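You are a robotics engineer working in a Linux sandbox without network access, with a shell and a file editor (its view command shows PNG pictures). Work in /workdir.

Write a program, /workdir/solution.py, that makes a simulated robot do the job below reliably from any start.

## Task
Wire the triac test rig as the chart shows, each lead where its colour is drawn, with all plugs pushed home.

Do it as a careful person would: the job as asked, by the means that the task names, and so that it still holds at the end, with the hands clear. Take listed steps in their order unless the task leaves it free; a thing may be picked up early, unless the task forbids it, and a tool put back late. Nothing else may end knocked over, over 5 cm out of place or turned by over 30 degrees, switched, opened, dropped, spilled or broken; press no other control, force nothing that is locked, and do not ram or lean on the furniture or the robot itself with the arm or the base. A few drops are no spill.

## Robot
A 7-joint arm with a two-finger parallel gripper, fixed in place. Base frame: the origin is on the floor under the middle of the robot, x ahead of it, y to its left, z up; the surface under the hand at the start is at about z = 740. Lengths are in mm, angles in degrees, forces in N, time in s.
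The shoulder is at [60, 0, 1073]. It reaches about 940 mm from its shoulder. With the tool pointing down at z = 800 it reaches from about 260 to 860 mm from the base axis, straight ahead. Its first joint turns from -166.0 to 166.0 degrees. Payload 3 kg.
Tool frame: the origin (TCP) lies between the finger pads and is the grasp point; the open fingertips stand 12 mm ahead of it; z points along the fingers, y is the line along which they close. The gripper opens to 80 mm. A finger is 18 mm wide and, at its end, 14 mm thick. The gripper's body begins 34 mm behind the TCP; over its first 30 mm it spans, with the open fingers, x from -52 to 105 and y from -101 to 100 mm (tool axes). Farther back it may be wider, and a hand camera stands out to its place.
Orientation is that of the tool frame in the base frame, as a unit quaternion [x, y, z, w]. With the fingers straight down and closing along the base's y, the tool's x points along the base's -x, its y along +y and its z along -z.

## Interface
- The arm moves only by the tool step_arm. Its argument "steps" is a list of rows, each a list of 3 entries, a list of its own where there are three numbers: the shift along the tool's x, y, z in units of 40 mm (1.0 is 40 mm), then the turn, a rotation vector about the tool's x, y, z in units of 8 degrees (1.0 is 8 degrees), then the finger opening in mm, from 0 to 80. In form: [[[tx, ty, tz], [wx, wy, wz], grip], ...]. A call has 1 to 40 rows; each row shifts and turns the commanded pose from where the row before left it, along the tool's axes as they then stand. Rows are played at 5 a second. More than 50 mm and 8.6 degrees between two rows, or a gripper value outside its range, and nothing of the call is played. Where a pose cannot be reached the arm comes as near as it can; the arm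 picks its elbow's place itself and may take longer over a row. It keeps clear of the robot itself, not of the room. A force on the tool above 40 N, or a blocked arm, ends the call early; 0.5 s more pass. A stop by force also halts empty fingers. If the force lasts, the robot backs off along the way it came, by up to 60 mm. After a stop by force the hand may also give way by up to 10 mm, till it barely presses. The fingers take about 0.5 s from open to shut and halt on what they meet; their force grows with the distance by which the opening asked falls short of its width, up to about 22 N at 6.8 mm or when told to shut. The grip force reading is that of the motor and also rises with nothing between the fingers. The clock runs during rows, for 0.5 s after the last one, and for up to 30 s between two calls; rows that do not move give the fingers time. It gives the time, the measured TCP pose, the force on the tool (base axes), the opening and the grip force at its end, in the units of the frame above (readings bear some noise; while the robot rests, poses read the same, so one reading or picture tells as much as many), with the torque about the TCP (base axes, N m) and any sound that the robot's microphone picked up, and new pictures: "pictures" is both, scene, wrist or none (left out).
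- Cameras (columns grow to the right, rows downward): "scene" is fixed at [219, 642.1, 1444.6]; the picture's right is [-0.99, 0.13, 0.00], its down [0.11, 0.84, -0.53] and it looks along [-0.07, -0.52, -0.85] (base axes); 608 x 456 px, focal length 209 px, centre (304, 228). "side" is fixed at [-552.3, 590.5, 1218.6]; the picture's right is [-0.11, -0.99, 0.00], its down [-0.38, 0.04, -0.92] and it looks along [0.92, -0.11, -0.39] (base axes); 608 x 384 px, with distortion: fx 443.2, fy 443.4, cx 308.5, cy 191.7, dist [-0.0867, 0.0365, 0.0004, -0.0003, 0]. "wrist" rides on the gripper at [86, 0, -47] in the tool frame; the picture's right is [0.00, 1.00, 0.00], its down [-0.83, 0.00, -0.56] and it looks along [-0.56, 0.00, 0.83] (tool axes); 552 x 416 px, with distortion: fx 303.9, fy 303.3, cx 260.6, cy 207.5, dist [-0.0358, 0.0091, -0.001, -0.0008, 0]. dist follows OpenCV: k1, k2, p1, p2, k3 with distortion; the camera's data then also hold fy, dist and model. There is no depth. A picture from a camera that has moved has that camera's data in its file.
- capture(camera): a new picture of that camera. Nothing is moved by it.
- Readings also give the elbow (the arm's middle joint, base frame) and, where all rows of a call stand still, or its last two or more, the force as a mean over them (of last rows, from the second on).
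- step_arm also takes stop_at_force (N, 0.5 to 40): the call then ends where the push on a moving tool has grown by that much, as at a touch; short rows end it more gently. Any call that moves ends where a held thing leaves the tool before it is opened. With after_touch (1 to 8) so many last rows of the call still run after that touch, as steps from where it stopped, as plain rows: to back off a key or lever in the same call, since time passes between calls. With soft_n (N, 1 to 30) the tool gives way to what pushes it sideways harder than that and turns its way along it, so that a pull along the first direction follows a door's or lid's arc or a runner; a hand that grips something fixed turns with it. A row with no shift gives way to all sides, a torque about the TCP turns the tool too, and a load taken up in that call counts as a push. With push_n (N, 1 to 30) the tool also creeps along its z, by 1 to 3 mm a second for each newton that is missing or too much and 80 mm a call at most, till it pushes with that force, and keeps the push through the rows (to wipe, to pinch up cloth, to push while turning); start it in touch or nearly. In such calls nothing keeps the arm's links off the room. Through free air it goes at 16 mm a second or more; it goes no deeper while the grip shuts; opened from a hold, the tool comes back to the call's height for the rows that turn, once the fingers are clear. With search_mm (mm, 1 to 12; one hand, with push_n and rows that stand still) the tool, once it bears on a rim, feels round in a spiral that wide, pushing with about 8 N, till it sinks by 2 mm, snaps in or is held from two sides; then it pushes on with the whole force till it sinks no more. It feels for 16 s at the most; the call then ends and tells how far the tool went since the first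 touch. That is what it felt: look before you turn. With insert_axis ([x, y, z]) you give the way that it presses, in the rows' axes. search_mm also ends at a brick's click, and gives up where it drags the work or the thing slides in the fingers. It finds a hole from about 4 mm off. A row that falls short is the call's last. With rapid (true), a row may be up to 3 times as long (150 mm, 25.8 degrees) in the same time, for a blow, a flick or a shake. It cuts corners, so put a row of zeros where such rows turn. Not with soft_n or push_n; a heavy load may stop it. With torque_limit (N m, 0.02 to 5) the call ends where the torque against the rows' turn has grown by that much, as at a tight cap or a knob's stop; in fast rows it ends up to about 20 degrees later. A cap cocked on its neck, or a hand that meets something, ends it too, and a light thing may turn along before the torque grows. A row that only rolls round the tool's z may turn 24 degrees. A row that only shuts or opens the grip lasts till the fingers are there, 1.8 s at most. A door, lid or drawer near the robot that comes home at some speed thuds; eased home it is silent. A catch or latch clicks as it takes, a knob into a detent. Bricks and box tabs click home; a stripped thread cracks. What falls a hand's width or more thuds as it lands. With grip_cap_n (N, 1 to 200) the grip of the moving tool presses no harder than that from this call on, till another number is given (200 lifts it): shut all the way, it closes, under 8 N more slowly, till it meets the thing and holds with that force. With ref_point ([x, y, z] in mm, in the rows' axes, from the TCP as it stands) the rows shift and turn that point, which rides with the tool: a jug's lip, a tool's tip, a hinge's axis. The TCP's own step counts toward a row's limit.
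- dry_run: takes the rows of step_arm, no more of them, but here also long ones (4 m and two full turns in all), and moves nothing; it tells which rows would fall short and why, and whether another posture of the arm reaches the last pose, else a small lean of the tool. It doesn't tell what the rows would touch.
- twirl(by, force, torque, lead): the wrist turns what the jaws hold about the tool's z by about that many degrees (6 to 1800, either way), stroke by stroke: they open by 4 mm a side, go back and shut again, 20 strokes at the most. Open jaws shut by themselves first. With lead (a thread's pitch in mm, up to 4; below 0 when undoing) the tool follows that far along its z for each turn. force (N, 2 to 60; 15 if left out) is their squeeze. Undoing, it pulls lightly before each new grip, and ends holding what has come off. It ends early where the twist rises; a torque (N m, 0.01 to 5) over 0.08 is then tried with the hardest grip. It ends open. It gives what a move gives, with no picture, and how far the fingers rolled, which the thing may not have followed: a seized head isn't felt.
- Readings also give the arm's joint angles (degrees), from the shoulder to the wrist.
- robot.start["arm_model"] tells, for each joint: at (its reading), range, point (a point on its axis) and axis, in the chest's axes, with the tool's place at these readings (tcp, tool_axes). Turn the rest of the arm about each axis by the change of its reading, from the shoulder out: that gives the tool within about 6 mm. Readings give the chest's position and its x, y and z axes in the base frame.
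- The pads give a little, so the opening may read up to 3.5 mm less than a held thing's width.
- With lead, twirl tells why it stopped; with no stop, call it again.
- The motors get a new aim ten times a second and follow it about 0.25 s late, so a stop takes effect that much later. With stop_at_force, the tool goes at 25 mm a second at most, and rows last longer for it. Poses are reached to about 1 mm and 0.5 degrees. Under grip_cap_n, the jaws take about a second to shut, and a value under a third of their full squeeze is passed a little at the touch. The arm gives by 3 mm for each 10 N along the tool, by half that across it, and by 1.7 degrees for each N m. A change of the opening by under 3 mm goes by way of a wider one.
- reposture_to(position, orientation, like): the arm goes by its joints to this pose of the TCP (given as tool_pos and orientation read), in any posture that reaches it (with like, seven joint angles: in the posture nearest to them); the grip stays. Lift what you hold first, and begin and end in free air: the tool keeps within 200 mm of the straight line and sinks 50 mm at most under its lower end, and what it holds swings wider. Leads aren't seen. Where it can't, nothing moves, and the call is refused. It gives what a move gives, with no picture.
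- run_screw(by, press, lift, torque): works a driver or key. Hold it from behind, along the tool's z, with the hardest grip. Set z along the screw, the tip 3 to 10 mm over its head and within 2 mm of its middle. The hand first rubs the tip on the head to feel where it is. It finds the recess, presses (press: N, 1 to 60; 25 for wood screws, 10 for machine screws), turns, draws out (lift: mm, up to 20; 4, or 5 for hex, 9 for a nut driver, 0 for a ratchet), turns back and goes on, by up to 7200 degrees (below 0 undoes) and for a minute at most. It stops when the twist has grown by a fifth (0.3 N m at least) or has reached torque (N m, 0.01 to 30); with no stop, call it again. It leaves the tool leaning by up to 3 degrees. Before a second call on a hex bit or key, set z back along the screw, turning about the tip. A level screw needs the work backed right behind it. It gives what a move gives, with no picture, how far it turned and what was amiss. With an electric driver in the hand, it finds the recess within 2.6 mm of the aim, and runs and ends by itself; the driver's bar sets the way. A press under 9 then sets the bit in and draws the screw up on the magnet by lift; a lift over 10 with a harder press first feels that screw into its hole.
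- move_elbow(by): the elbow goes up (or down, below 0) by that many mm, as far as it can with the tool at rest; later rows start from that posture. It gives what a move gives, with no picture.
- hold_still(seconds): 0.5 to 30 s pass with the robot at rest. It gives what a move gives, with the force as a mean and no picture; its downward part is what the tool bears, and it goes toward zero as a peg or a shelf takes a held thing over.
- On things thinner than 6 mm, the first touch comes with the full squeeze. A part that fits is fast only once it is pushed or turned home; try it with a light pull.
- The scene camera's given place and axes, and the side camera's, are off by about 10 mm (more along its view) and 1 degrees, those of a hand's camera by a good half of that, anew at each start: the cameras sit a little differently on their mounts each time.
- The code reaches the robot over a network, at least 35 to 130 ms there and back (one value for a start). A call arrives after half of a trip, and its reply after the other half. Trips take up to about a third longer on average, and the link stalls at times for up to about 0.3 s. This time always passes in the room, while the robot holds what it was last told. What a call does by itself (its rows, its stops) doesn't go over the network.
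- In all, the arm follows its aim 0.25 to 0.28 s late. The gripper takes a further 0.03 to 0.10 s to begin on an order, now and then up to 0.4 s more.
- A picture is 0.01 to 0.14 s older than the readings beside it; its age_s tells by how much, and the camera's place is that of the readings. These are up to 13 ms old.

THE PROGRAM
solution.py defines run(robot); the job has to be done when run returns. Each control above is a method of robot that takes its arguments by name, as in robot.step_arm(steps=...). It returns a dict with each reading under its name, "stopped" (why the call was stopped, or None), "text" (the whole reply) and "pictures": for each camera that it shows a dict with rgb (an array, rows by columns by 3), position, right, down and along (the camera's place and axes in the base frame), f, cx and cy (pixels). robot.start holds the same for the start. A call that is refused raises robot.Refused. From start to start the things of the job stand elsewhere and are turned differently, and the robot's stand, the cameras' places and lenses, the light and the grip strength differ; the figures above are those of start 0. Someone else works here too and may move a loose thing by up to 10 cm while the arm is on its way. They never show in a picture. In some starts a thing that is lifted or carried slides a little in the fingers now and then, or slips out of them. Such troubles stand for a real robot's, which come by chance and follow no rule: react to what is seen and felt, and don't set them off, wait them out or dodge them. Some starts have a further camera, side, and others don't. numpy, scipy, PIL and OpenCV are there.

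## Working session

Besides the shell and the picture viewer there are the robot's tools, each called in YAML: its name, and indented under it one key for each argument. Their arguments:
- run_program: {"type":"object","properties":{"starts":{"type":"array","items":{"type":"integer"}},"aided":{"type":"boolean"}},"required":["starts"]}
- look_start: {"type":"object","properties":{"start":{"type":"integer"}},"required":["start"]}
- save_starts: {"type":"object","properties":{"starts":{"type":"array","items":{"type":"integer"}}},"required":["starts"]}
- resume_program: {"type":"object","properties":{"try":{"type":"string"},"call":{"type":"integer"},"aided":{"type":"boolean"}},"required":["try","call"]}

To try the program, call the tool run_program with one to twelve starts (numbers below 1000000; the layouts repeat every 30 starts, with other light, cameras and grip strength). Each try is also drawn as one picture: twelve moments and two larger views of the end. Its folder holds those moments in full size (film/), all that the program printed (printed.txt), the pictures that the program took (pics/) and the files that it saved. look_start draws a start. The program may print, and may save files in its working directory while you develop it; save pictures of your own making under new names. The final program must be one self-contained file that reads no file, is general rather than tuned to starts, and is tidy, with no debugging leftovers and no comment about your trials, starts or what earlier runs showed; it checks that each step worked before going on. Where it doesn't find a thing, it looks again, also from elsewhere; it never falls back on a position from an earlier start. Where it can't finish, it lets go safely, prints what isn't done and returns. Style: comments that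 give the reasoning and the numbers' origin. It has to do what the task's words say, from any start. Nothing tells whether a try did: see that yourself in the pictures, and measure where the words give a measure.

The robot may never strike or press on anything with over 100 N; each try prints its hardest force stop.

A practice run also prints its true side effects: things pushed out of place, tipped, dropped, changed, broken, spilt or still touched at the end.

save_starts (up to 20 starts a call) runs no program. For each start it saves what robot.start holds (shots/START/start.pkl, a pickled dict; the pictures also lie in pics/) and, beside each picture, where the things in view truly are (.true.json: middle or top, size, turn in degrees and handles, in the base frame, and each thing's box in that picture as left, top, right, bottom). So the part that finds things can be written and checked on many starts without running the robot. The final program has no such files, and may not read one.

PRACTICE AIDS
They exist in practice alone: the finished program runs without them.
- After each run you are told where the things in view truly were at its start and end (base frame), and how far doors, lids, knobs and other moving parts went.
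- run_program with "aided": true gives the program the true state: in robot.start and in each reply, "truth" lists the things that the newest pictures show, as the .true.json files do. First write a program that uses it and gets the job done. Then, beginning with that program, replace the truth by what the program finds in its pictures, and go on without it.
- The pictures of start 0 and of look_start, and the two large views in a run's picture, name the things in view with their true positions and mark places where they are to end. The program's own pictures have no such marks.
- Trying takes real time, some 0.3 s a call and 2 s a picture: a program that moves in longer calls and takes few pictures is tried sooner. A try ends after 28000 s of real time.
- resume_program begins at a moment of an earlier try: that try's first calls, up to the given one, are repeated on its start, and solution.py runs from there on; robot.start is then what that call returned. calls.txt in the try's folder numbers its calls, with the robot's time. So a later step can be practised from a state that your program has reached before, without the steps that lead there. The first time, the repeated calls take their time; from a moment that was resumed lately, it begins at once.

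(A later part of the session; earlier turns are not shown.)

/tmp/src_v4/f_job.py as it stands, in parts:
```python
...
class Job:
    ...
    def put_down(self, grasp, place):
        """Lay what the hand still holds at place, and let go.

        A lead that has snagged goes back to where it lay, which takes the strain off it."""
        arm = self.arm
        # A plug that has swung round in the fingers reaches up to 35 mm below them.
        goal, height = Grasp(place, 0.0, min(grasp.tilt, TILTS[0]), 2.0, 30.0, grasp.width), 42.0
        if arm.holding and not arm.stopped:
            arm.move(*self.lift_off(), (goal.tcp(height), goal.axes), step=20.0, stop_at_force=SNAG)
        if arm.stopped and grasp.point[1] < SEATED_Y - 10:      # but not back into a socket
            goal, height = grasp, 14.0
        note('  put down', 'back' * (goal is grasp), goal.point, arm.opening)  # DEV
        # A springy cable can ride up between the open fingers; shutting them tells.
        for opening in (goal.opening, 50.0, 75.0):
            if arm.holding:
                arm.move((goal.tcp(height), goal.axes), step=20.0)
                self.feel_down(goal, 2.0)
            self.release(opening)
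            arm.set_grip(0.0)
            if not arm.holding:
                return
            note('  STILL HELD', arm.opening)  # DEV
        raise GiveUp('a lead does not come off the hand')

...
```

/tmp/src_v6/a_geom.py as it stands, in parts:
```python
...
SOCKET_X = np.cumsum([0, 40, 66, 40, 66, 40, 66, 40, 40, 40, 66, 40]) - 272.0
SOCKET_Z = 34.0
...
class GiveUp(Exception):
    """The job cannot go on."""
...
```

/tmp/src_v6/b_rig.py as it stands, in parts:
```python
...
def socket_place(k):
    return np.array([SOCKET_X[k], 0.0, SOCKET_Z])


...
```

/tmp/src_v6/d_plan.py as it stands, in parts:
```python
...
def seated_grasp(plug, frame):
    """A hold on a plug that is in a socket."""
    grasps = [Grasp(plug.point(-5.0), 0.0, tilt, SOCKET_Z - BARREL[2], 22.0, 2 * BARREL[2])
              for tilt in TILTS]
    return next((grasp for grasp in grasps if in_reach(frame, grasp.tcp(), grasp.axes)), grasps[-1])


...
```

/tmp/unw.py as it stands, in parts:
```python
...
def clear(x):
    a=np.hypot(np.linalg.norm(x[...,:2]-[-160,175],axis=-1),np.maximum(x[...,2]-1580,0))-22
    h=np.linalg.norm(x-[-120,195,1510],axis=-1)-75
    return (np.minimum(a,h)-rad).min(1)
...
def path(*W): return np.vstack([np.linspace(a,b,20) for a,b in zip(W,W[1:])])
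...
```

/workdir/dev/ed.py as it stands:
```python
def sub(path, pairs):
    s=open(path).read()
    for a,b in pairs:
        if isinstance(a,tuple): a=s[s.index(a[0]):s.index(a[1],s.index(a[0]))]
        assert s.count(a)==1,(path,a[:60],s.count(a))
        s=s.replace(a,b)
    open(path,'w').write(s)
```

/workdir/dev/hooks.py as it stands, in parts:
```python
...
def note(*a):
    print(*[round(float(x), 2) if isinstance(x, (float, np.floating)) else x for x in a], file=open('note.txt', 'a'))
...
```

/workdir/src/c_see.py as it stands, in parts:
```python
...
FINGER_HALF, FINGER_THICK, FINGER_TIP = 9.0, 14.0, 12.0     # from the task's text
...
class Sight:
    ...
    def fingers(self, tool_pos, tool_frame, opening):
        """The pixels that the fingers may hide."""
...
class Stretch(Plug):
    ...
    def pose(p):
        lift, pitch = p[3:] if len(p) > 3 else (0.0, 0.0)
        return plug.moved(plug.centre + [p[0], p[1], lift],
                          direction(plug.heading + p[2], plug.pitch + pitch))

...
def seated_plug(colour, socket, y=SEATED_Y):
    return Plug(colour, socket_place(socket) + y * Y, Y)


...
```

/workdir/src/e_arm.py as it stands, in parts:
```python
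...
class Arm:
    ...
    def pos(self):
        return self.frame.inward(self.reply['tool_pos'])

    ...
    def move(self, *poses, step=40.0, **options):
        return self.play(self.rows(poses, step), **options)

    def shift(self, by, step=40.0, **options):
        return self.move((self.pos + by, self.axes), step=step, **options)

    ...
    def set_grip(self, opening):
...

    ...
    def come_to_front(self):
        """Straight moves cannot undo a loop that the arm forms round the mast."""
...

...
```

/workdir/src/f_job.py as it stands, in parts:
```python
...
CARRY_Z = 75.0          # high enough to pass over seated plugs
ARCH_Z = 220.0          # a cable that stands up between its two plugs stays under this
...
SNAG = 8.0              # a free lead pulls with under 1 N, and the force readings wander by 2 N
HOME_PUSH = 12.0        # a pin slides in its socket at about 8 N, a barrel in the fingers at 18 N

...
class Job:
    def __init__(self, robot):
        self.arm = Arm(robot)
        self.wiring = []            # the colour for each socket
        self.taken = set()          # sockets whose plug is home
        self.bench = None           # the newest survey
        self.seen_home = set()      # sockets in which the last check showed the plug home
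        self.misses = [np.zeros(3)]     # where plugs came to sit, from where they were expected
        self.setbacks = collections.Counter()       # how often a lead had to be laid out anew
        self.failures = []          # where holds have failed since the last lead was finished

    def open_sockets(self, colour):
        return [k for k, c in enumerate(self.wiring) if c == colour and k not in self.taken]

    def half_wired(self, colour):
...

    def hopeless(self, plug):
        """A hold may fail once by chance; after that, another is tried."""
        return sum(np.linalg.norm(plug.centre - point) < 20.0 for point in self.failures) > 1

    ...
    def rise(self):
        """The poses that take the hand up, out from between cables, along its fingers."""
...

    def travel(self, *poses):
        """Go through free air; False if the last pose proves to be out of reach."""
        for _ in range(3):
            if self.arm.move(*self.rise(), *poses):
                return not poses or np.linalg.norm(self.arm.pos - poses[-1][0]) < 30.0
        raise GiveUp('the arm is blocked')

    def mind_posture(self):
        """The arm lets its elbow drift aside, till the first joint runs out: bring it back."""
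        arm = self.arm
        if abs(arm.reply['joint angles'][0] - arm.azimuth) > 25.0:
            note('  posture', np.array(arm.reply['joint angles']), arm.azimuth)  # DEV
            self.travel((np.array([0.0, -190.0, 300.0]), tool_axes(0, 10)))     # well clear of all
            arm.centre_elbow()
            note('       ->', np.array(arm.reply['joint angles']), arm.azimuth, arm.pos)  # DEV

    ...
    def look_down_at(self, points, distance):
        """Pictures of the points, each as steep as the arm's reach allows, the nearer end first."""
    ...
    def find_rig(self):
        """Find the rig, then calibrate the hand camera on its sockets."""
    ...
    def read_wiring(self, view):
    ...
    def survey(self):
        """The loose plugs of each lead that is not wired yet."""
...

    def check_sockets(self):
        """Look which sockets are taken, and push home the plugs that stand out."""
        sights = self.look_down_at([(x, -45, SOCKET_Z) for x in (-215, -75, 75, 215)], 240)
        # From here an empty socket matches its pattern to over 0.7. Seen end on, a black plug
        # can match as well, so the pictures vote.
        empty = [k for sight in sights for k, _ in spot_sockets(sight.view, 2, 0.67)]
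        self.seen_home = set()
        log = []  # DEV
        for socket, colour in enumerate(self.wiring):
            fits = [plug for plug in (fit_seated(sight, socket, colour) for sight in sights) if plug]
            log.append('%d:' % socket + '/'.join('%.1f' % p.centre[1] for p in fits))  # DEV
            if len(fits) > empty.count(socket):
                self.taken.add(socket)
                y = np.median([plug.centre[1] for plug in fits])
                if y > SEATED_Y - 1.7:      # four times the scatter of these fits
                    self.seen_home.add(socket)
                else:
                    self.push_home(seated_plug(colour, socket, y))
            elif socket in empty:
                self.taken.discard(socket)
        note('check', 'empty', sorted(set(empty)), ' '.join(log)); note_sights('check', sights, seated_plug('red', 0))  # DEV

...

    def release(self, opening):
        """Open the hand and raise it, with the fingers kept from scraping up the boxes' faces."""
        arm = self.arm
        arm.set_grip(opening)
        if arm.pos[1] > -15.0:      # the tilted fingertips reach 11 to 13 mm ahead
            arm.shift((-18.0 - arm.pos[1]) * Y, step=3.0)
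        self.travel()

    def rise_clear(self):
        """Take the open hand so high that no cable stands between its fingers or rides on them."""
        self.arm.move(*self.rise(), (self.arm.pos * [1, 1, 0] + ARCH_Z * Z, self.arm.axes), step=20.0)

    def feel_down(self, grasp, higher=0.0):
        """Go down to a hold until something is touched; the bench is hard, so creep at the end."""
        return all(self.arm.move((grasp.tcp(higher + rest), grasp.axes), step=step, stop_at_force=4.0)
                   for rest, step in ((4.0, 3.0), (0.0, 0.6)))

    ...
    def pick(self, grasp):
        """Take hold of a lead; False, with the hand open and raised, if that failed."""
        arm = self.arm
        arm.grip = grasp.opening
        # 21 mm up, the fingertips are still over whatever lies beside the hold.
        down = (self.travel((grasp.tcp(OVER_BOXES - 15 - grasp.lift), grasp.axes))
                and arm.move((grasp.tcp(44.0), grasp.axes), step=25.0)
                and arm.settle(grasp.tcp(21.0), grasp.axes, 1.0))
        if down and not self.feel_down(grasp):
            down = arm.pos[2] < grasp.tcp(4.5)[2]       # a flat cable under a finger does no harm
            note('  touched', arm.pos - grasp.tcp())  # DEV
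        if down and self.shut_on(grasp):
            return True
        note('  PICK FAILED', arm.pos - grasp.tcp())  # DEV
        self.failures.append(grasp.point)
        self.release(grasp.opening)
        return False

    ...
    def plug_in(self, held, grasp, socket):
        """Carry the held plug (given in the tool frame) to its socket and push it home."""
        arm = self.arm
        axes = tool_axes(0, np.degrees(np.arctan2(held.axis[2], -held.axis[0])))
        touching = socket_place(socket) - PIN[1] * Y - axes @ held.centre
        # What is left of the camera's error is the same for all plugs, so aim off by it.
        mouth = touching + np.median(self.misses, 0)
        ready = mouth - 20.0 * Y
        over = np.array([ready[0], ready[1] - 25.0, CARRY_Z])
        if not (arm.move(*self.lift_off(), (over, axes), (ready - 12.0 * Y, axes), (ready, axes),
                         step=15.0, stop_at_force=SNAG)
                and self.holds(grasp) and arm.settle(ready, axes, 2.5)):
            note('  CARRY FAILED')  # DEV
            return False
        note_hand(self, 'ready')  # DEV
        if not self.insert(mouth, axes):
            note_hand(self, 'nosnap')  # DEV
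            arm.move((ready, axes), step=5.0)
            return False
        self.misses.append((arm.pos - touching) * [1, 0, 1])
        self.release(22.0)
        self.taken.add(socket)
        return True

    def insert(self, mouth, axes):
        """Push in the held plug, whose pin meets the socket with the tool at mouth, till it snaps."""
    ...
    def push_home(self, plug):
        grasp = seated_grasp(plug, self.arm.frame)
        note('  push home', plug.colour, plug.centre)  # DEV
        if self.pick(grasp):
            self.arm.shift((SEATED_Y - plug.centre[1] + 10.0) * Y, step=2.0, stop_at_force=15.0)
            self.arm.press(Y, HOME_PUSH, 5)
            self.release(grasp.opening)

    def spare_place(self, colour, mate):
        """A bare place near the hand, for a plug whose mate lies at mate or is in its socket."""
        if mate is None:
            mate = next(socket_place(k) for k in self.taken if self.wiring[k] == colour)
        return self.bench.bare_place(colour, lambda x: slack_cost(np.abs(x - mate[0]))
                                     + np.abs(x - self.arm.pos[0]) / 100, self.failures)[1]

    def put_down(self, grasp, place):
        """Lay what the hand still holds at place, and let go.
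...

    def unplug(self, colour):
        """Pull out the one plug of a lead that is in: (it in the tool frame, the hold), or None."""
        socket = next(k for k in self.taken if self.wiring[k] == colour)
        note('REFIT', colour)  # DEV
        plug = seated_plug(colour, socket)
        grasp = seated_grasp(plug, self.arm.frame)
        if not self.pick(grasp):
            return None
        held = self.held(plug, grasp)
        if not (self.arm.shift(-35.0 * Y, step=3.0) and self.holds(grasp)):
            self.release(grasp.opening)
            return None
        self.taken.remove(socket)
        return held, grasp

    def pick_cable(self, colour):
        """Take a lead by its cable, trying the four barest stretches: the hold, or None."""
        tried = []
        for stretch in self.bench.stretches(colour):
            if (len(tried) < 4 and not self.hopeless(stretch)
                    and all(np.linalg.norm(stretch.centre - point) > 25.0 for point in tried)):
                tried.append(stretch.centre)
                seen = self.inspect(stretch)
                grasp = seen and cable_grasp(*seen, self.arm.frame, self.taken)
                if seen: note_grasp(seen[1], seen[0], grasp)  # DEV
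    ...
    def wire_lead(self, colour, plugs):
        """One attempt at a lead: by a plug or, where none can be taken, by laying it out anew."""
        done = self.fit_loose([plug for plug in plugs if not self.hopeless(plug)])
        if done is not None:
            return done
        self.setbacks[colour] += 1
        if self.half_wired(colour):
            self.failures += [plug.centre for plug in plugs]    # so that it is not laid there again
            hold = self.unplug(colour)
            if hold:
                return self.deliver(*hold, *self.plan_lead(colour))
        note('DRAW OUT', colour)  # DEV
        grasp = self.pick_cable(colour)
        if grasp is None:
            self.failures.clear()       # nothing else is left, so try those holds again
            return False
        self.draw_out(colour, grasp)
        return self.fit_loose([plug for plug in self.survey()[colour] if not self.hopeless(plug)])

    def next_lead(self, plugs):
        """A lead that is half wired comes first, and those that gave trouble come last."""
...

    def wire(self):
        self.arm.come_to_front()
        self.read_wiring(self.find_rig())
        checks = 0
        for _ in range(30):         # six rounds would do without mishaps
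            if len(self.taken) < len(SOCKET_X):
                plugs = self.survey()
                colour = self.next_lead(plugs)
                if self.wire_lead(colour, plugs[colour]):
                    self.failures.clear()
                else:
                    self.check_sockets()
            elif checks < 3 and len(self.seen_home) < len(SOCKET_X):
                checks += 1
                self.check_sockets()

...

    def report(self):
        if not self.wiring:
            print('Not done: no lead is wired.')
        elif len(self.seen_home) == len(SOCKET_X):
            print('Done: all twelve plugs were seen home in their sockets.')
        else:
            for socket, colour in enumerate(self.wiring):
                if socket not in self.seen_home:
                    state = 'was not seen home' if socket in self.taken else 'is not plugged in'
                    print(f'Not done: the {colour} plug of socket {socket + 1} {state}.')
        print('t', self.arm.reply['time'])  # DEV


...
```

View /tmp/m.png

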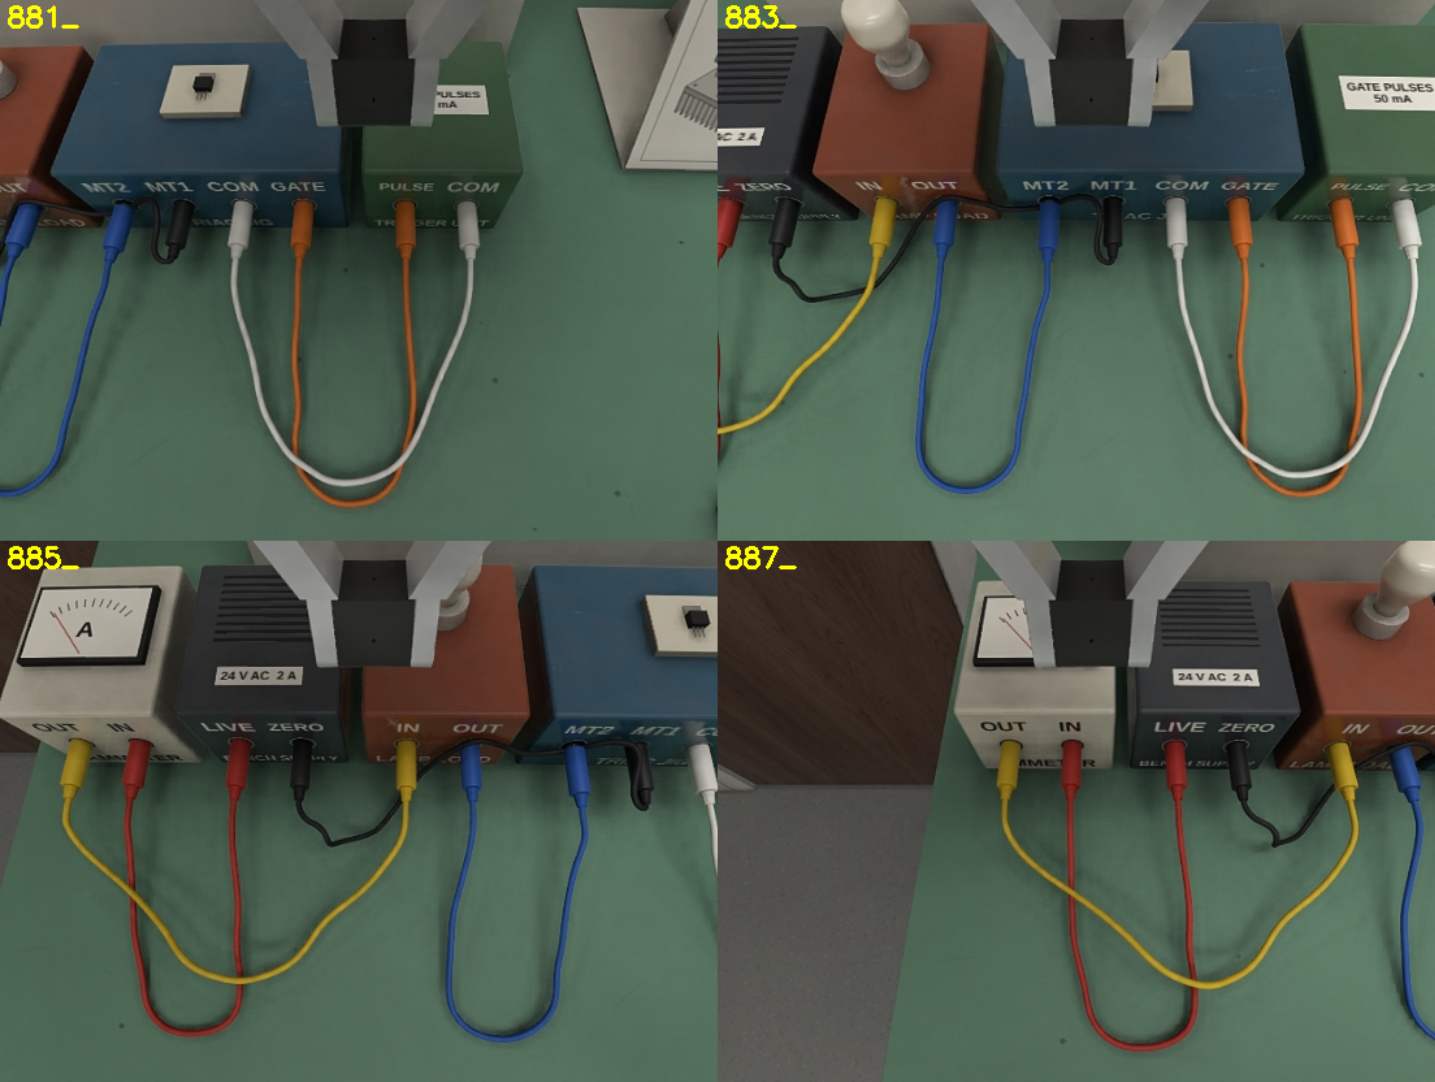

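```bash
cd /workdir && python - <<'EOF'
import cv2,numpy as np,glob
fs=sorted(glob.glob('runs/036_start163/pics/*_wrist.png'),key=lambda f:int(f.split('/')[-1].split('_')[0]))
ns=[int(f.split('/')[-1].split('_')[0]) for f in fs]
# groups of consecutive pictures
groups=[[0]]
for i in range(1,len(ns)):
    if ns[i]-ns[i-1]>4: groups.append([])
    groups[-1].append(i)
print([(ns[g[0]],len(g)) for g in groups])
sel=[]
for g in groups[1:]:
    sel.append(g[0])
    if len(g)>3: sel.append(g[-3])
print(len(sel))
for part in range(2):
    s=sel[part*24:(part+1)*24]
    ims=[cv2.resize(cv2.imread(fs[i])[::-1,::-1],None,fx=0.6,fy=0.6,interpolation=cv2.INTER_AREA) for i in s]
    for i,im in zip(s,ims): cv2.putText(im,str(ns[i]),(5,20),0,0.7,(0,255,255),2)
    while len(ims)%6: ims.append(ims[0]*0)
    cv2.imwrite('/tmp/m%d.png'%part,np.vstack([np.hstack(ims[i:i+6]) for i in range(0,len(ims),6)]))
EOF
```

```text
[(0, 15), (63, 3), (72, 2), (94, 3), (119, 5), (152, 3), (176, 5), (208, 3), (230, 5), (255, 9), (294, 3), (315, 5), (344, 12), (393, 5), (409, 6), (443, 3), (465, 5), (497, 3), (526, 9), (567, 9), (606, 9), (646, 9), (685, 9), (725, 9), (765, 9), (804, 9), (840, 4), (861, 4), (881, 4)]
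48
```

View /tmp/m0.png

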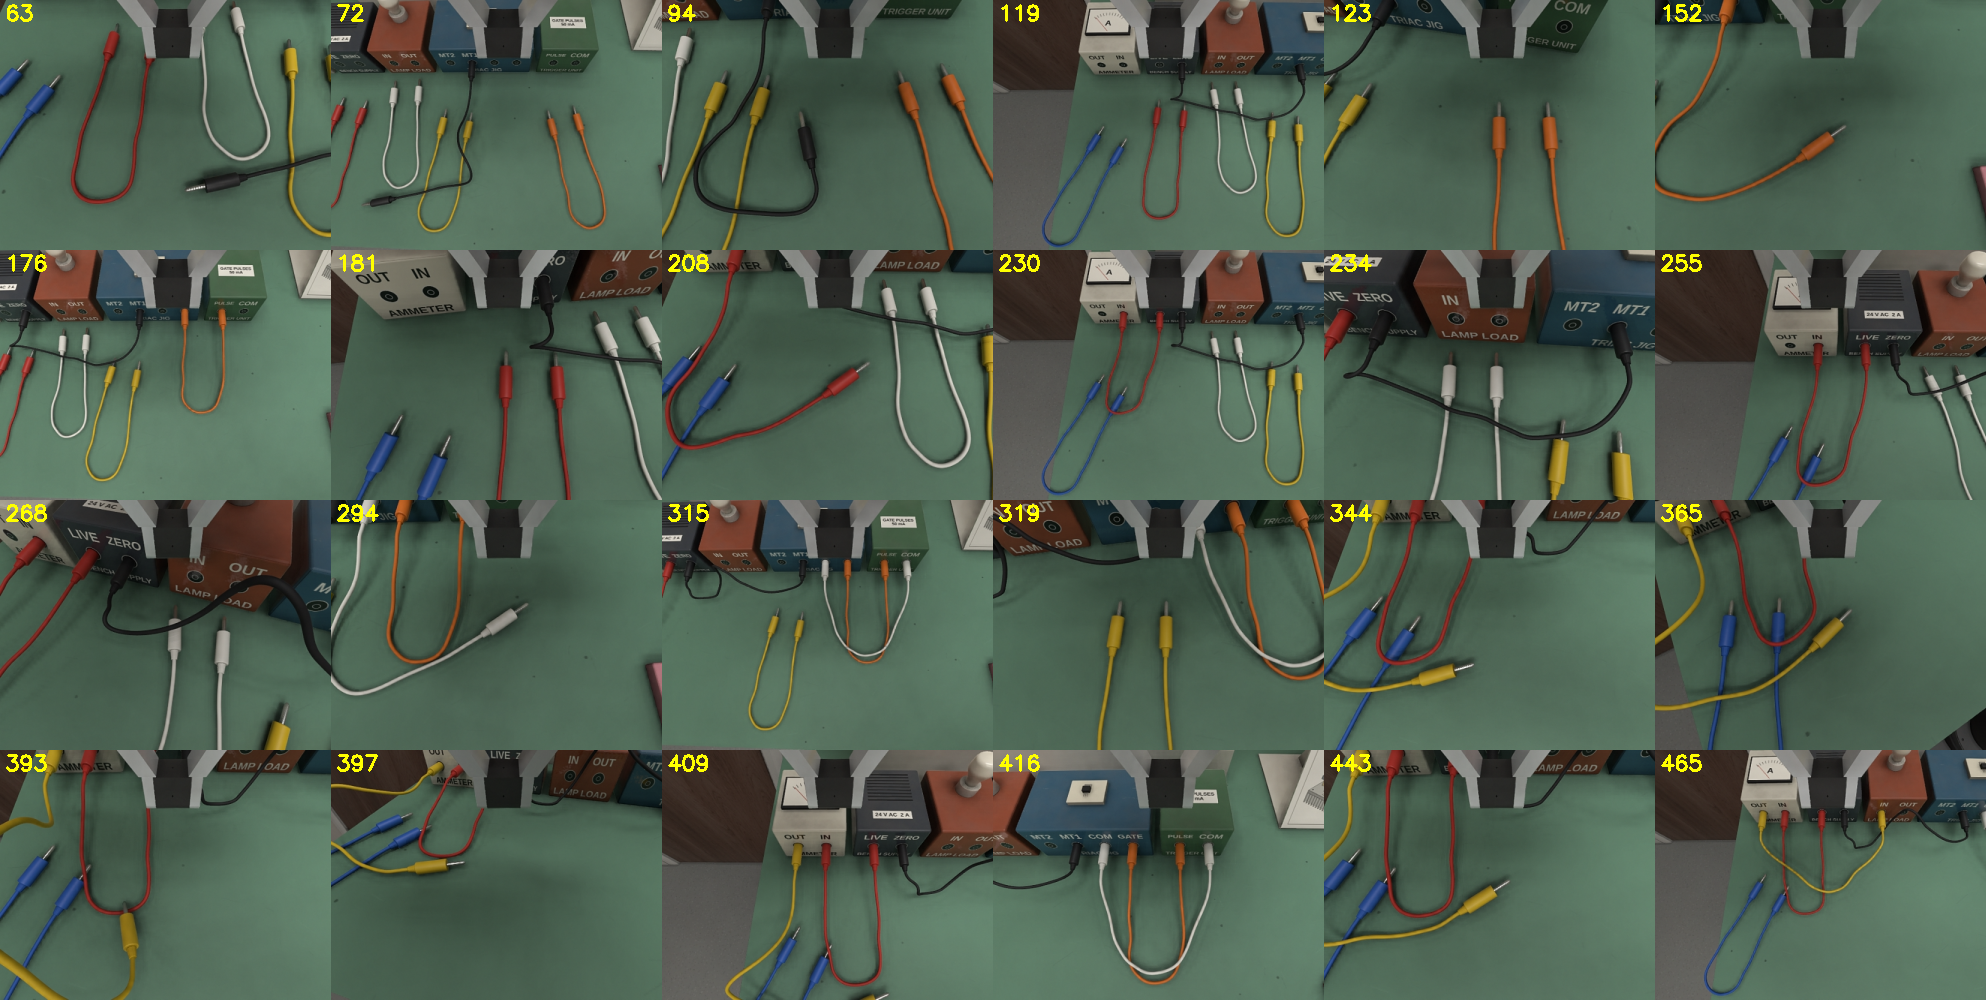

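View /tmp/m1.png

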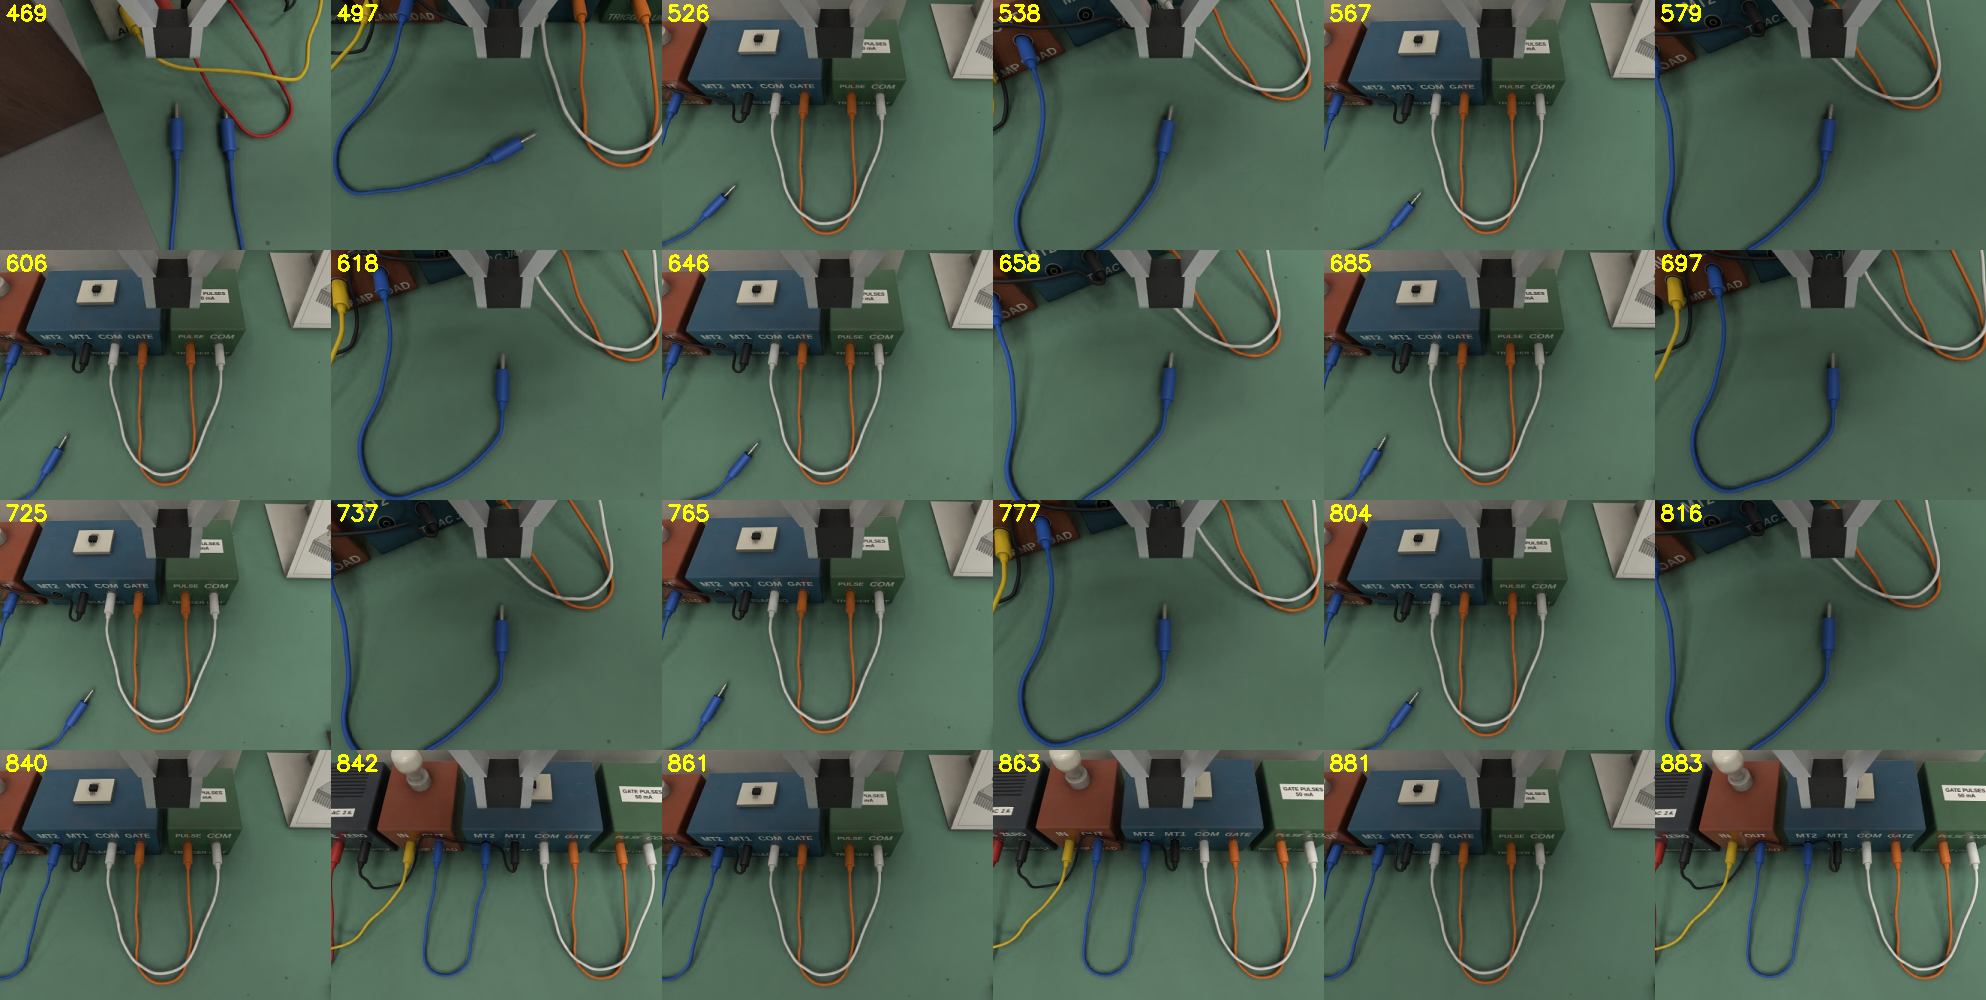

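```bash
cd /workdir && cp -r src /tmp/src_v7 && cat dev/snip.py | head -50; cat dev/ed.py; echo; grep -h "pushed" runs/0{19,20,21,25,34}_*/note.txt | awk '{print ($0 ~ /True/) ? "ok" : "fail"}' | sort | uniq -c; grep -c "pushed.*False" runs/0{19,20,21,25,34}_*/note.txt | grep -v ":0"; grep -n "DEV" src/f_job.py | cut -c1-150
```

```text
"""usage: snip.py RUN_DIR snippet.py -> solution.py = dev build + a job set up as in that run + the snippet's test(job)"""
import sys, subprocess, re
subprocess.run([sys.executable, 'dev/build.py'], check=True)
line = open(sys.argv[1] + '/note.txt').readline()
origin, mount = [[float(x) for x in m.split()] for m in re.findall(r'\[(.*?)\]', line)]
turn = float(re.search(r'\] (\S+) \[', line).group(1))
open('solution.py', 'a').write(open(sys.argv[2]).read() + f'''

def run(robot):
    job = Job(robot)
    job.arm.frame, job.arm.mount = Frame({origin}, {turn}), np.array({mount})
    job.wiring = 'yellow red red black yellow blue blue black white orange orange white'.split()
    test(job)
''')
def sub(path, pairs):
    s=open(path).read()
    for a,b in pairs:
        if isinstance(a,tuple): a=s[s.index(a[0]):s.index(a[1],s.index(a[0]))]
        assert s.count(a)==1,(path,a[:60],s.count(a))
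        s=s.replace(a,b)
    open(path,'w').write(s)

      8 fail
    717 ok
runs/019_start116/note.txt:1
runs/019_start117/note.txt:2
runs/021_start126/note.txt:1
runs/025_start145/note.txt:1
runs/025_start151/note.txt:2
runs/025_start152/note.txt:1
59:            note('  posture', np.array(arm.reply['joint angles']), arm.azimuth)  # DEV
62:            note('       ->', np.array(arm.reply['joint angles']), arm.azimuth, arm.pos)  # DEV
114:        note('rig', arm.frame.origin, arm.frame.turn, arm.mount, misfit, len(sightings))  # DEV
123:            note('chart', self.wiring and ''.join(c[0] if c != 'black' else 'k' for c in self.wiring))  # DEV
144:        note_survey(self, sum(plugs.values(), []))  # DEV
163:                    note_sights('gone', [sight], plug)  # DEV
172:        note('  seen', type(plug).__name__, plug.colour, plug.centre, plug.heading, plug.pitch, plug.fit, len(sights))  # DEV
174:            note_sights('badfit', sights, plug)  # DEV
188:        log = []  # DEV
191:            log.append('%d:' % socket + '/'.join('%.1f' % p.centre[1] for p in fits))  # DEV
201:        note('check', 'empty', sorted(set(empty)), ' '.join(log)); note_sights('check', sights, seated_plug('red', 0))  # DEV
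229:                note('  ease', arm.force)  # DEV
232:            note('  picked', arm.pos - grasp.tcp(), arm.opening, arm.force)  # DEV
247:            note('  touched', arm.pos - grasp.tcp())  # DEV
250:        note('  PICK FAILED', arm.pos - grasp.tcp())  # DEV
319:            note('  CARRY FAILED')  # DEV
321:        note_hand(self, 'ready')  # DEV
323:            note_hand(self, 'nosnap')  # DEV
343:        if not entered and depth() < 4.5: note('  RIM', arm.pos - mouth)  # DEV
351:                if force > 20: note('  SECOND PUSH', arm.pos - mouth - home * Y)  # DEV
356:        note('  pushed', arm.pos - mouth - home * Y, arm.snapped, arm.force, np.median(self.misses, 0))  # DEV
361:        note('  push home', plug.colour, plug.centre)  # DEV
386:        note('  put down', 'back' * (goal is grasp), goal.point, arm.opening)  # DEV
396:            note('  STILL HELD', arm.opening)  # DEV
439:        note('try', [(p.colour, p.centre[:2], round(p.heading)) for p in plugs])  # DEV
443:            if grasp: note_grasp(clutter, plug, grasp, 'socket', socket, 'place', place)  # DEV
451:            note_grasp(clutter, plug, grasp or None, 'MOVE')  # DEV
459:        note('REFIT', colour)  # DEV
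480:                if seen: note_grasp(seen[1], seen[0], grasp)  # DEV
511:        note('DRAW OUT', colour)  # DEV
525:        note('order', order, dict(self.setbacks))  # DEV
565:        print('t', self.arm.reply['time'])  # DEV
```

```bash
cd /workdir && python - <<'EOF'
import sys; sys.path.insert(0,'dev')
from ed import sub
sub('src/f_job.py', [
("""HOME_PUSH = 12.0 ""","""BLOCKED = 3             # one plug in a hundred fails to go in by chance; so many in a row do not
HOME_PUSH = 12.0 """),
("""        self.failures = []          # where holds have failed since the last lead was finished
""","""        self.refusals = collections.Counter()       # how often running a socket did not take its plug
        self.pulled = collections.Counter()         # how often a plug had to make way for another
        self.failures = []          # where holds have failed since the last lead was finished
"""),
("""    def open_sockets(self, colour):
        return [k for k, c in enumerate(self.wiring) if c == colour and k not in self.taken]
""","""    def sockets(self, colour):
        return [k for k, c in enumerate(self.wiring) if c == colour]

    def open_sockets(self, colour):
        return [k for k in self.sockets(colour) if k not in self.taken]
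"""),
(("""        for _ in range(3):
            if self.arm.move(*self.rise(), *poses):""", """    def mind_posture"""),
"""        arm, start = self.arm, (self.arm.pos, self.arm.axes)
        for _ in range(3):
            if arm.move(*self.rise(), *poses):
                return not poses or np.linalg.norm(arm.pos - poses[-1][0]) < 30.0
            if start[0][2] > CARRY_Z and arm.grip == 0.0:
                # A lead that runs through the shut fingers tethers the hand: go back and free it.
                arm.move(start, step=20.0)
                self.release(80.0)
        raise GiveUp('the arm is blocked')

"""),
("""                    self.seen_home.add(socket)
                else:
                    self.push_home(seated_plug(colour, socket, y))
""","""                    self.seen_home.add(socket)
                else:
                    self.refusals[socket] += 1
                    if self.refusals[socket] < BLOCKED:
                        self.push_home(seated_plug(colour, socket, y))
"""),
(("""    def release(self, opening):""","""    def feel_down"""),
"""    def release(self, opening):
        \"\"\"Let go, and shut the hand again only where no cable stands between its fingers.

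        Shut fingers leave a gap behind their pads, in which a cable would stay threaded.\"\"\"
        arm = self.arm
        arm.set_grip(opening)
        # The tilted fingertips reach 11 to 13 mm ahead, and must not scrape up the boxes' faces.
        if arm.pos[1] > -15.0:
            arm.shift((-18.0 - arm.pos[1]) * Y, step=3.0)
        if arm.pos[2] < ARCH_Z:
            arm.move(*self.rise(), (arm.pos * [1, 1, 0] + ARCH_Z * Z, arm.axes), step=20.0)
        arm.set_grip(0.0)

"""),
("False, with the hand open and raised, if that failed.","False, with the hand raised, if that failed."),
("""            arm.move((ready, axes), step=5.0)
            return False
""","""            self.refusals[socket] += 1
            arm.move((ready, axes), step=5.0)
            return False
        self.refusals[socket] = 0
"""),
("""            arm.set_grip(opening)
            self.rise_clear()
            arm.set_grip(0.0)       # this tells whether the lead has come along
            if not arm.holding:
""","""            self.release(opening)
            if not arm.holding:     # else the lead has come along
"""),
("""    def unplug(self, colour):
        \"\"\"Pull out the one plug of a lead that is in: (it in the tool frame, the hold), or None.\"\"\"
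        socket = next(k for k in self.taken if self.wiring[k] == colour)
        plug = seated_plug(colour, socket)
""","""    def unplug(self, socket):
        \"\"\"Pull out a plug: (it in the tool frame, the hold), or None.\"\"\"
        plug = seated_plug(self.wiring[socket], socket)
"""),
("""        self.taken.remove(socket)
        return held, grasp
""","""        self.taken.remove(socket)
        self.seen_home.discard(socket)
        return held, grasp

    def take_out(self, socket):
        \"\"\"Pull out a plug and lay it on a bare place; False if it stays in.\"\"\"
        colour, hold = self.wiring[socket], self.unplug(socket)
        if hold:
            anchor = self.plugged_end(colour) if self.half_wired(colour) else socket
            self.put_down(hold[1], self.spare_place(colour, socket_place(anchor)))
        return bool(hold)
"""),
("""            mate = next(socket_place(k) for k in self.taken if self.wiring[k] == colour)
""","""            mate = socket_place(self.plugged_end(colour))
"""),
("""    def hopeless(self, plug):""","""    def plugged_end(self, colour):
        return next(k for k in self.sockets(colour) if k in self.taken)

    def hopeless(self, plug):"""),
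("hold = self.unplug(colour)","hold = self.unplug(self.plugged_end(colour))"),
(("""    def wire(self):""","""    def report(self):"""),
"""    def clear_socket(self, socket):
        \"\"\"A cable lies across a socket that keeps refusing its plug: take that lead out of the way.

        Most likely it is a lead that spans the socket, or else one from a socket nearby.\"\"\"
        def innocence(k):
            left, right = self.sockets(self.wiring[k])
            return self.pulled[k], not left < socket < right, abs(SOCKET_X[k] - SOCKET_X[socket])

        note('CLEAR SOCKET', socket)  # DEV
        colour = self.wiring[socket]
        self.refusals[socket] = 0
        self.survey()
        if socket in self.taken:        # its plug pinches the cable
            self.take_out(socket)
        for k in sorted(self.taken - set(self.sockets(colour)), key=innocence)[:2]:
            self.pulled[k] += 1
            if self.take_out(k):
                break
        if self.open_sockets(colour):
            self.wire_lead(colour, self.survey()[colour])

    def wire(self):
        self.arm.come_to_front()
        self.read_wiring(self.find_rig())
        for _ in range(30):         # seven rounds would do without mishaps
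            blocked = [socket for socket, count in self.refusals.items() if count >= BLOCKED]
            if blocked:
                self.clear_socket(blocked[0])
            elif len(self.taken) < len(SOCKET_X):
                plugs = self.survey()
                colour = self.next_lead(plugs)
                if self.wire_lead(colour, plugs[colour]):
                    self.failures.clear()
                else:
                    self.check_sockets()
            elif len(self.seen_home) < len(SOCKET_X):
                self.check_sockets()

    def let_go(self):
        \"\"\"Set down whatever the hand holds, and take the hand out from between the leads.\"\"\"
        arm = self.arm
        if arm.holding:
            arm.shift((FINGER_TIP + 6.0 - arm.pos[2]) * Z, step=3.0, stop_at_force=4.0)
        if self.wiring:
            self.release(30.0)

"""),
])
EOF
sed -n 520,600p src/f_job.py; python dev/build.py final; python dev/chk.py
```

```text
        """A lead that is half wired comes first, and those that gave trouble come last."""
        for colour in plugs:
            if self.half_wired(colour):
                return colour
        order = self.bench.order({c: found for c, found in plugs.items() if found}, self.wiring)
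        note('order', order, dict(self.setbacks))  # DEV
        return min(order + tuple(c for c in plugs if c not in order), key=self.setbacks.__getitem__)

    # ---- all leads

    def wire(self):
        self.arm.come_to_front()
        self.read_wiring(self.find_rig())
        checks = 0
        for _ in range(30):         # six rounds would do without mishaps
            if len(self.taken) < len(SOCKET_X):
                plugs = self.survey()
                colour = self.next_lead(plugs)
                if self.wire_lead(colour, plugs[colour]):
                    self.failures.clear()
                else:
                    self.check_sockets()
            elif checks < 3 and len(self.seen_home) < len(SOCKET_X):
                checks += 1
                self.check_sockets()

    def let_go(self):
        """Set down whatever the hand holds, and take the hand out from between the leads."""
        arm = self.arm
        if arm.holding:
            arm.shift((FINGER_TIP + 6.0 - arm.pos[2]) * Z, step=3.0, stop_at_force=4.0)
            arm.set_grip(30.0)
        if self.wiring:
            self.rise_clear()

    def report(self):
        if not self.wiring:
            print('Not done: no lead is wired.')
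        elif len(self.seen_home) == len(SOCKET_X):
            print('Done: all twelve plugs were seen home in their sockets.')
        else:
            for socket, colour in enumerate(self.wiring):
                if socket not in self.seen_home:
                    state = 'was not seen home' if socket in self.taken else 'is not plugged in'
                    print(f'Not done: the {colour} plug of socket {socket + 1} {state}.')
        print('t', self.arm.reply['time'])  # DEV


def run(robot):
    job = Job(robot)
    try:
        job.wire()
    except (GiveUp, robot.Refused) as reason:
        print('Stopped:', reason)
        job.let_go()
    job.report()
1581 lines
undefined set()
attrs {'argmin', 'min'}
unused {'__init__', 'run'}Traceback (most recent call last):
  File "<stdin>", line 3, in <module>
  File "/workdir/dev/ed.py", line 5, in sub
    assert s.count(a)==1,(path,a[:60],s.count(a))
           ^^^^^^^^^^^^^
AssertionError: ('src/f_job.py', '    def unplug(self, colour):\n        """Pull out the one pl', 0)
```

```bash
cd /workdir && python - <<'EOF'
import sys; sys.path.insert(0,'dev')
from ed import sub
sub('src/f_job.py', [
("""HOME_PUSH = 12.0 ""","""BLOCKED = 3             # a plug may fail to go home by chance, but hardly so many times in a row
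HOME_PUSH = 12.0 """),
("""        self.failures = []          # where holds have failed since the last lead was finished
""","""        self.refusals = collections.Counter()       # how often in a row a socket refused its plug
        self.pulled = collections.Counter()         # how often a plug had to make way for another
        self.failures = []          # where holds have failed since the last lead was finished
"""),
("""    def open_sockets(self, colour):
        return [k for k, c in enumerate(self.wiring) if c == colour and k not in self.taken]
""","""    def sockets(self, colour):
        return [k for k, c in enumerate(self.wiring) if c == colour]

    def open_sockets(self, colour):
        return [k for k in self.sockets(colour) if k not in self.taken]
"""),
(("""        for _ in range(3):
            if self.arm.move(*self.rise(), *poses):""", """    def mind_posture"""),
"""        arm, start = self.arm, (self.arm.pos, self.arm.axes)
        for _ in range(3):
            if arm.move(*self.rise(), *poses):
                return not poses or np.linalg.norm(arm.pos - poses[-1][0]) < 30.0
            if start[0][2] > CARRY_Z and arm.grip == 0.0:
                # A lead that runs through the shut fingers tethers the hand: go back and free it.
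                note('  TETHERED')  # DEV
                arm.move(start, step=20.0)
                self.release(80.0)
        raise GiveUp('the arm is blocked')

"""),
("""    def check_sockets(self):
        \"\"\"Look which sockets are taken, and push home the plugs that stand out.\"\"\"
        sights = self.look_down_at([(x, -45, SOCKET_Z) for x in (-215, -75, 75, 215)], 240)
""","""    def check_sockets(self, aside=0.0):
        \"\"\"Look which sockets are taken, and push home the plugs that stand out.\"\"\"
        sights = self.look_down_at([(x + aside, -45, SOCKET_Z) for x in (-215, -75, 75, 215)], 240)
"""),
("""                    self.seen_home.add(socket)
                else:
                    self.push_home(seated_plug(colour, socket, y))
""","""                    self.seen_home.add(socket)
                else:
                    self.refusals[socket] += 1
                    if self.refusals[socket] < BLOCKED:
                        self.push_home(seated_plug(colour, socket, y))
"""),
(("""    def release(self, opening):""","""    def feel_down"""),
"""    def release(self, opening):
        \"\"\"Let go, and shut the hand again only so high that no cable stands between its fingers.

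        Shut fingers leave a gap behind their pads, in which a cable would stay threaded.\"\"\"
        arm = self.arm
        arm.set_grip(opening)
        # The tilted fingertips reach 11 to 13 mm ahead, and must not scrape up the boxes' faces.
        if arm.pos[1] > -15.0:
            arm.shift((-18.0 - arm.pos[1]) * Y, step=3.0)
        self.travel((np.array([*arm.pos[:2], max(arm.pos[2], ARCH_Z)]), arm.axes))
        arm.set_grip(0.0)

"""),
("False, with the hand open and raised, if that failed.","False, with the hand raised, if that failed."),
("""            arm.move((ready, axes), step=5.0)
            return False
""","""            self.refusals[socket] += 1
            arm.move((ready, axes), step=5.0)
            return False
        self.refusals[socket] = 0
"""),
("""            arm.set_grip(opening)
            self.rise_clear()
            arm.set_grip(0.0)       # this tells whether the lead has come along
            if not arm.holding:
""","""            self.release(opening)
            if not arm.holding:     # else the lead has come along
"""),
(("""    def unplug(self, colour):""","""        grasp = seated_grasp(plug, self.arm.frame)
        if not self.pick(grasp):
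            return None
        held"""),"""    def unplug(self, socket):
        \"\"\"Pull out a plug: (it in the tool frame, the hold), or None.\"\"\"
        note('UNPLUG', socket)  # DEV
        plug = seated_plug(self.wiring[socket], socket)
"""),
("""        self.taken.remove(socket)
        return held, grasp
""","""        self.taken.remove(socket)
        self.seen_home.discard(socket)
        return held, grasp

    def take_out(self, socket):
        \"\"\"Pull out a plug and lay it on a bare place; False if it stays in.\"\"\"
        self.survey()
        colour, hold = self.wiring[socket], self.unplug(socket)
        if hold:
            anchor = self.plugged_end(colour) if self.half_wired(colour) else socket
            self.put_down(hold[1], self.spare_place(colour, socket_place(anchor)))
        return bool(hold)
"""),
("""            mate = next(socket_place(k) for k in self.taken if self.wiring[k] == colour)
""","""            mate = socket_place(self.plugged_end(colour))
"""),
("""    def hopeless(self, plug):""","""    def plugged_end(self, colour):
        return next(k for k in self.sockets(colour) if k in self.taken)

    def hopeless(self, plug):"""),
("hold = self.unplug(colour)","hold = self.unplug(self.plugged_end(colour))"),
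(("""    def wire(self):""","""    def report(self):"""),
"""    def clear_socket(self, socket):
        \"\"\"Take away the cable that lies across a socket, and try its plug again.

        Most likely it is that of a lead which spans the socket, or else of one from nearby.\"\"\"
        def innocence(k):
            left, right = self.sockets(self.wiring[k])
            return self.pulled[k], not left < socket < right, abs(SOCKET_X[k] - SOCKET_X[socket])

        note('CLEAR SOCKET', socket)  # DEV
        colour = self.wiring[socket]
        self.refusals[socket] = 0
        if socket in self.taken:        # its plug pinches the cable
            self.take_out(socket)
        for k in sorted(self.taken - set(self.sockets(colour)), key=innocence)[:2]:
            self.pulled[k] += 1
            if self.take_out(k):
                break
        if self.open_sockets(colour):
            self.wire_lead(colour, self.survey()[colour])

    def wire(self):
        self.arm.come_to_front()
        self.read_wiring(self.find_rig())
        # A cable may hide a plug from one side, so each further check looks from another place.
        asides = [0.0, 30.0, -30.0] * 3
        for _ in range(30):         # seven rounds would do without mishaps
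            blocked = [socket for socket, count in self.refusals.items() if count >= BLOCKED]
            if blocked:
                self.clear_socket(blocked[0])
            elif len(self.taken) < len(SOCKET_X):
                plugs = self.survey()
                colour = self.next_lead(plugs)
                if self.wire_lead(colour, plugs[colour]):
                    self.failures.clear()
                else:
                    self.check_sockets()
            elif asides and len(self.seen_home) < len(SOCKET_X):
                self.check_sockets(asides.pop(0))

    def let_go(self):
        \"\"\"Set down whatever the hand holds, and take the hand out from between the leads.\"\"\"
        arm = self.arm
        with contextlib.suppress(GiveUp, arm.robot.Refused):
            if arm.holding:
                arm.shift((FINGER_TIP + 6.0 - arm.pos[2]) * Z, step=3.0, stop_at_force=4.0)
            if self.wiring:
                self.release(30.0)

"""),
])
EOF
python dev/build.py final; python dev/chk.py; grep -n "self.travel()\|rise_clear" src/*.py; python dev/build.py
```

```text
1628 lines
undefined set()
attrs {'min', 'argmin'}
unused {'__init__', 'run'}
1727 lines
```

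```bash
cd /workdir && grep -n "travel(" src/*.py | cut -c1-140 && python - <<'EOF'
import sys; sys.path.insert(0,'dev')
from ed import sub
sub('src/f_job.py', [
("""    def travel(self, *poses):
        \"\"\"Go through free air; False if the last pose proves to be out of reach.\"\"\"""",
"""    def travel(self, pose):
        \"\"\"Go through free air; False if the pose proves to be out of reach.\"\"\""""),
("""            if arm.move(*self.rise(), *poses):
                return not poses or np.linalg.norm(arm.pos - poses[-1][0]) < 30.0
""","""            if arm.move(*self.rise(), pose):
                return np.linalg.norm(arm.pos - pose[0]) < 30.0
"""),
])
EOF
python dev/build.py
```

```text
src/f_job.py:57:    def travel(self, *poses):
src/f_job.py:75:            self.travel((np.array([0.0, -190.0, 300.0]), tool_axes(0, 10)))     # well clear of all
src/f_job.py:84:                    and self.travel((pos, axes))):
src/f_job.py:106:            self.travel((np.array([x, y, z], float), tool_axes(0, 15)))
src/f_job.py:123:            arrived = self.travel(pose)
src/f_job.py:141:            self.travel((np.array([x, y, 320.0]), tool_axes(0, 28)))
src/f_job.py:231:        self.travel((np.array([*arm.pos[:2], max(arm.pos[2], ARCH_Z)]), arm.axes))
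src/f_job.py:259:        down = (self.travel((grasp.tcp(OVER_BOXES - 15 - grasp.lift), grasp.axes))
1727 lines
```

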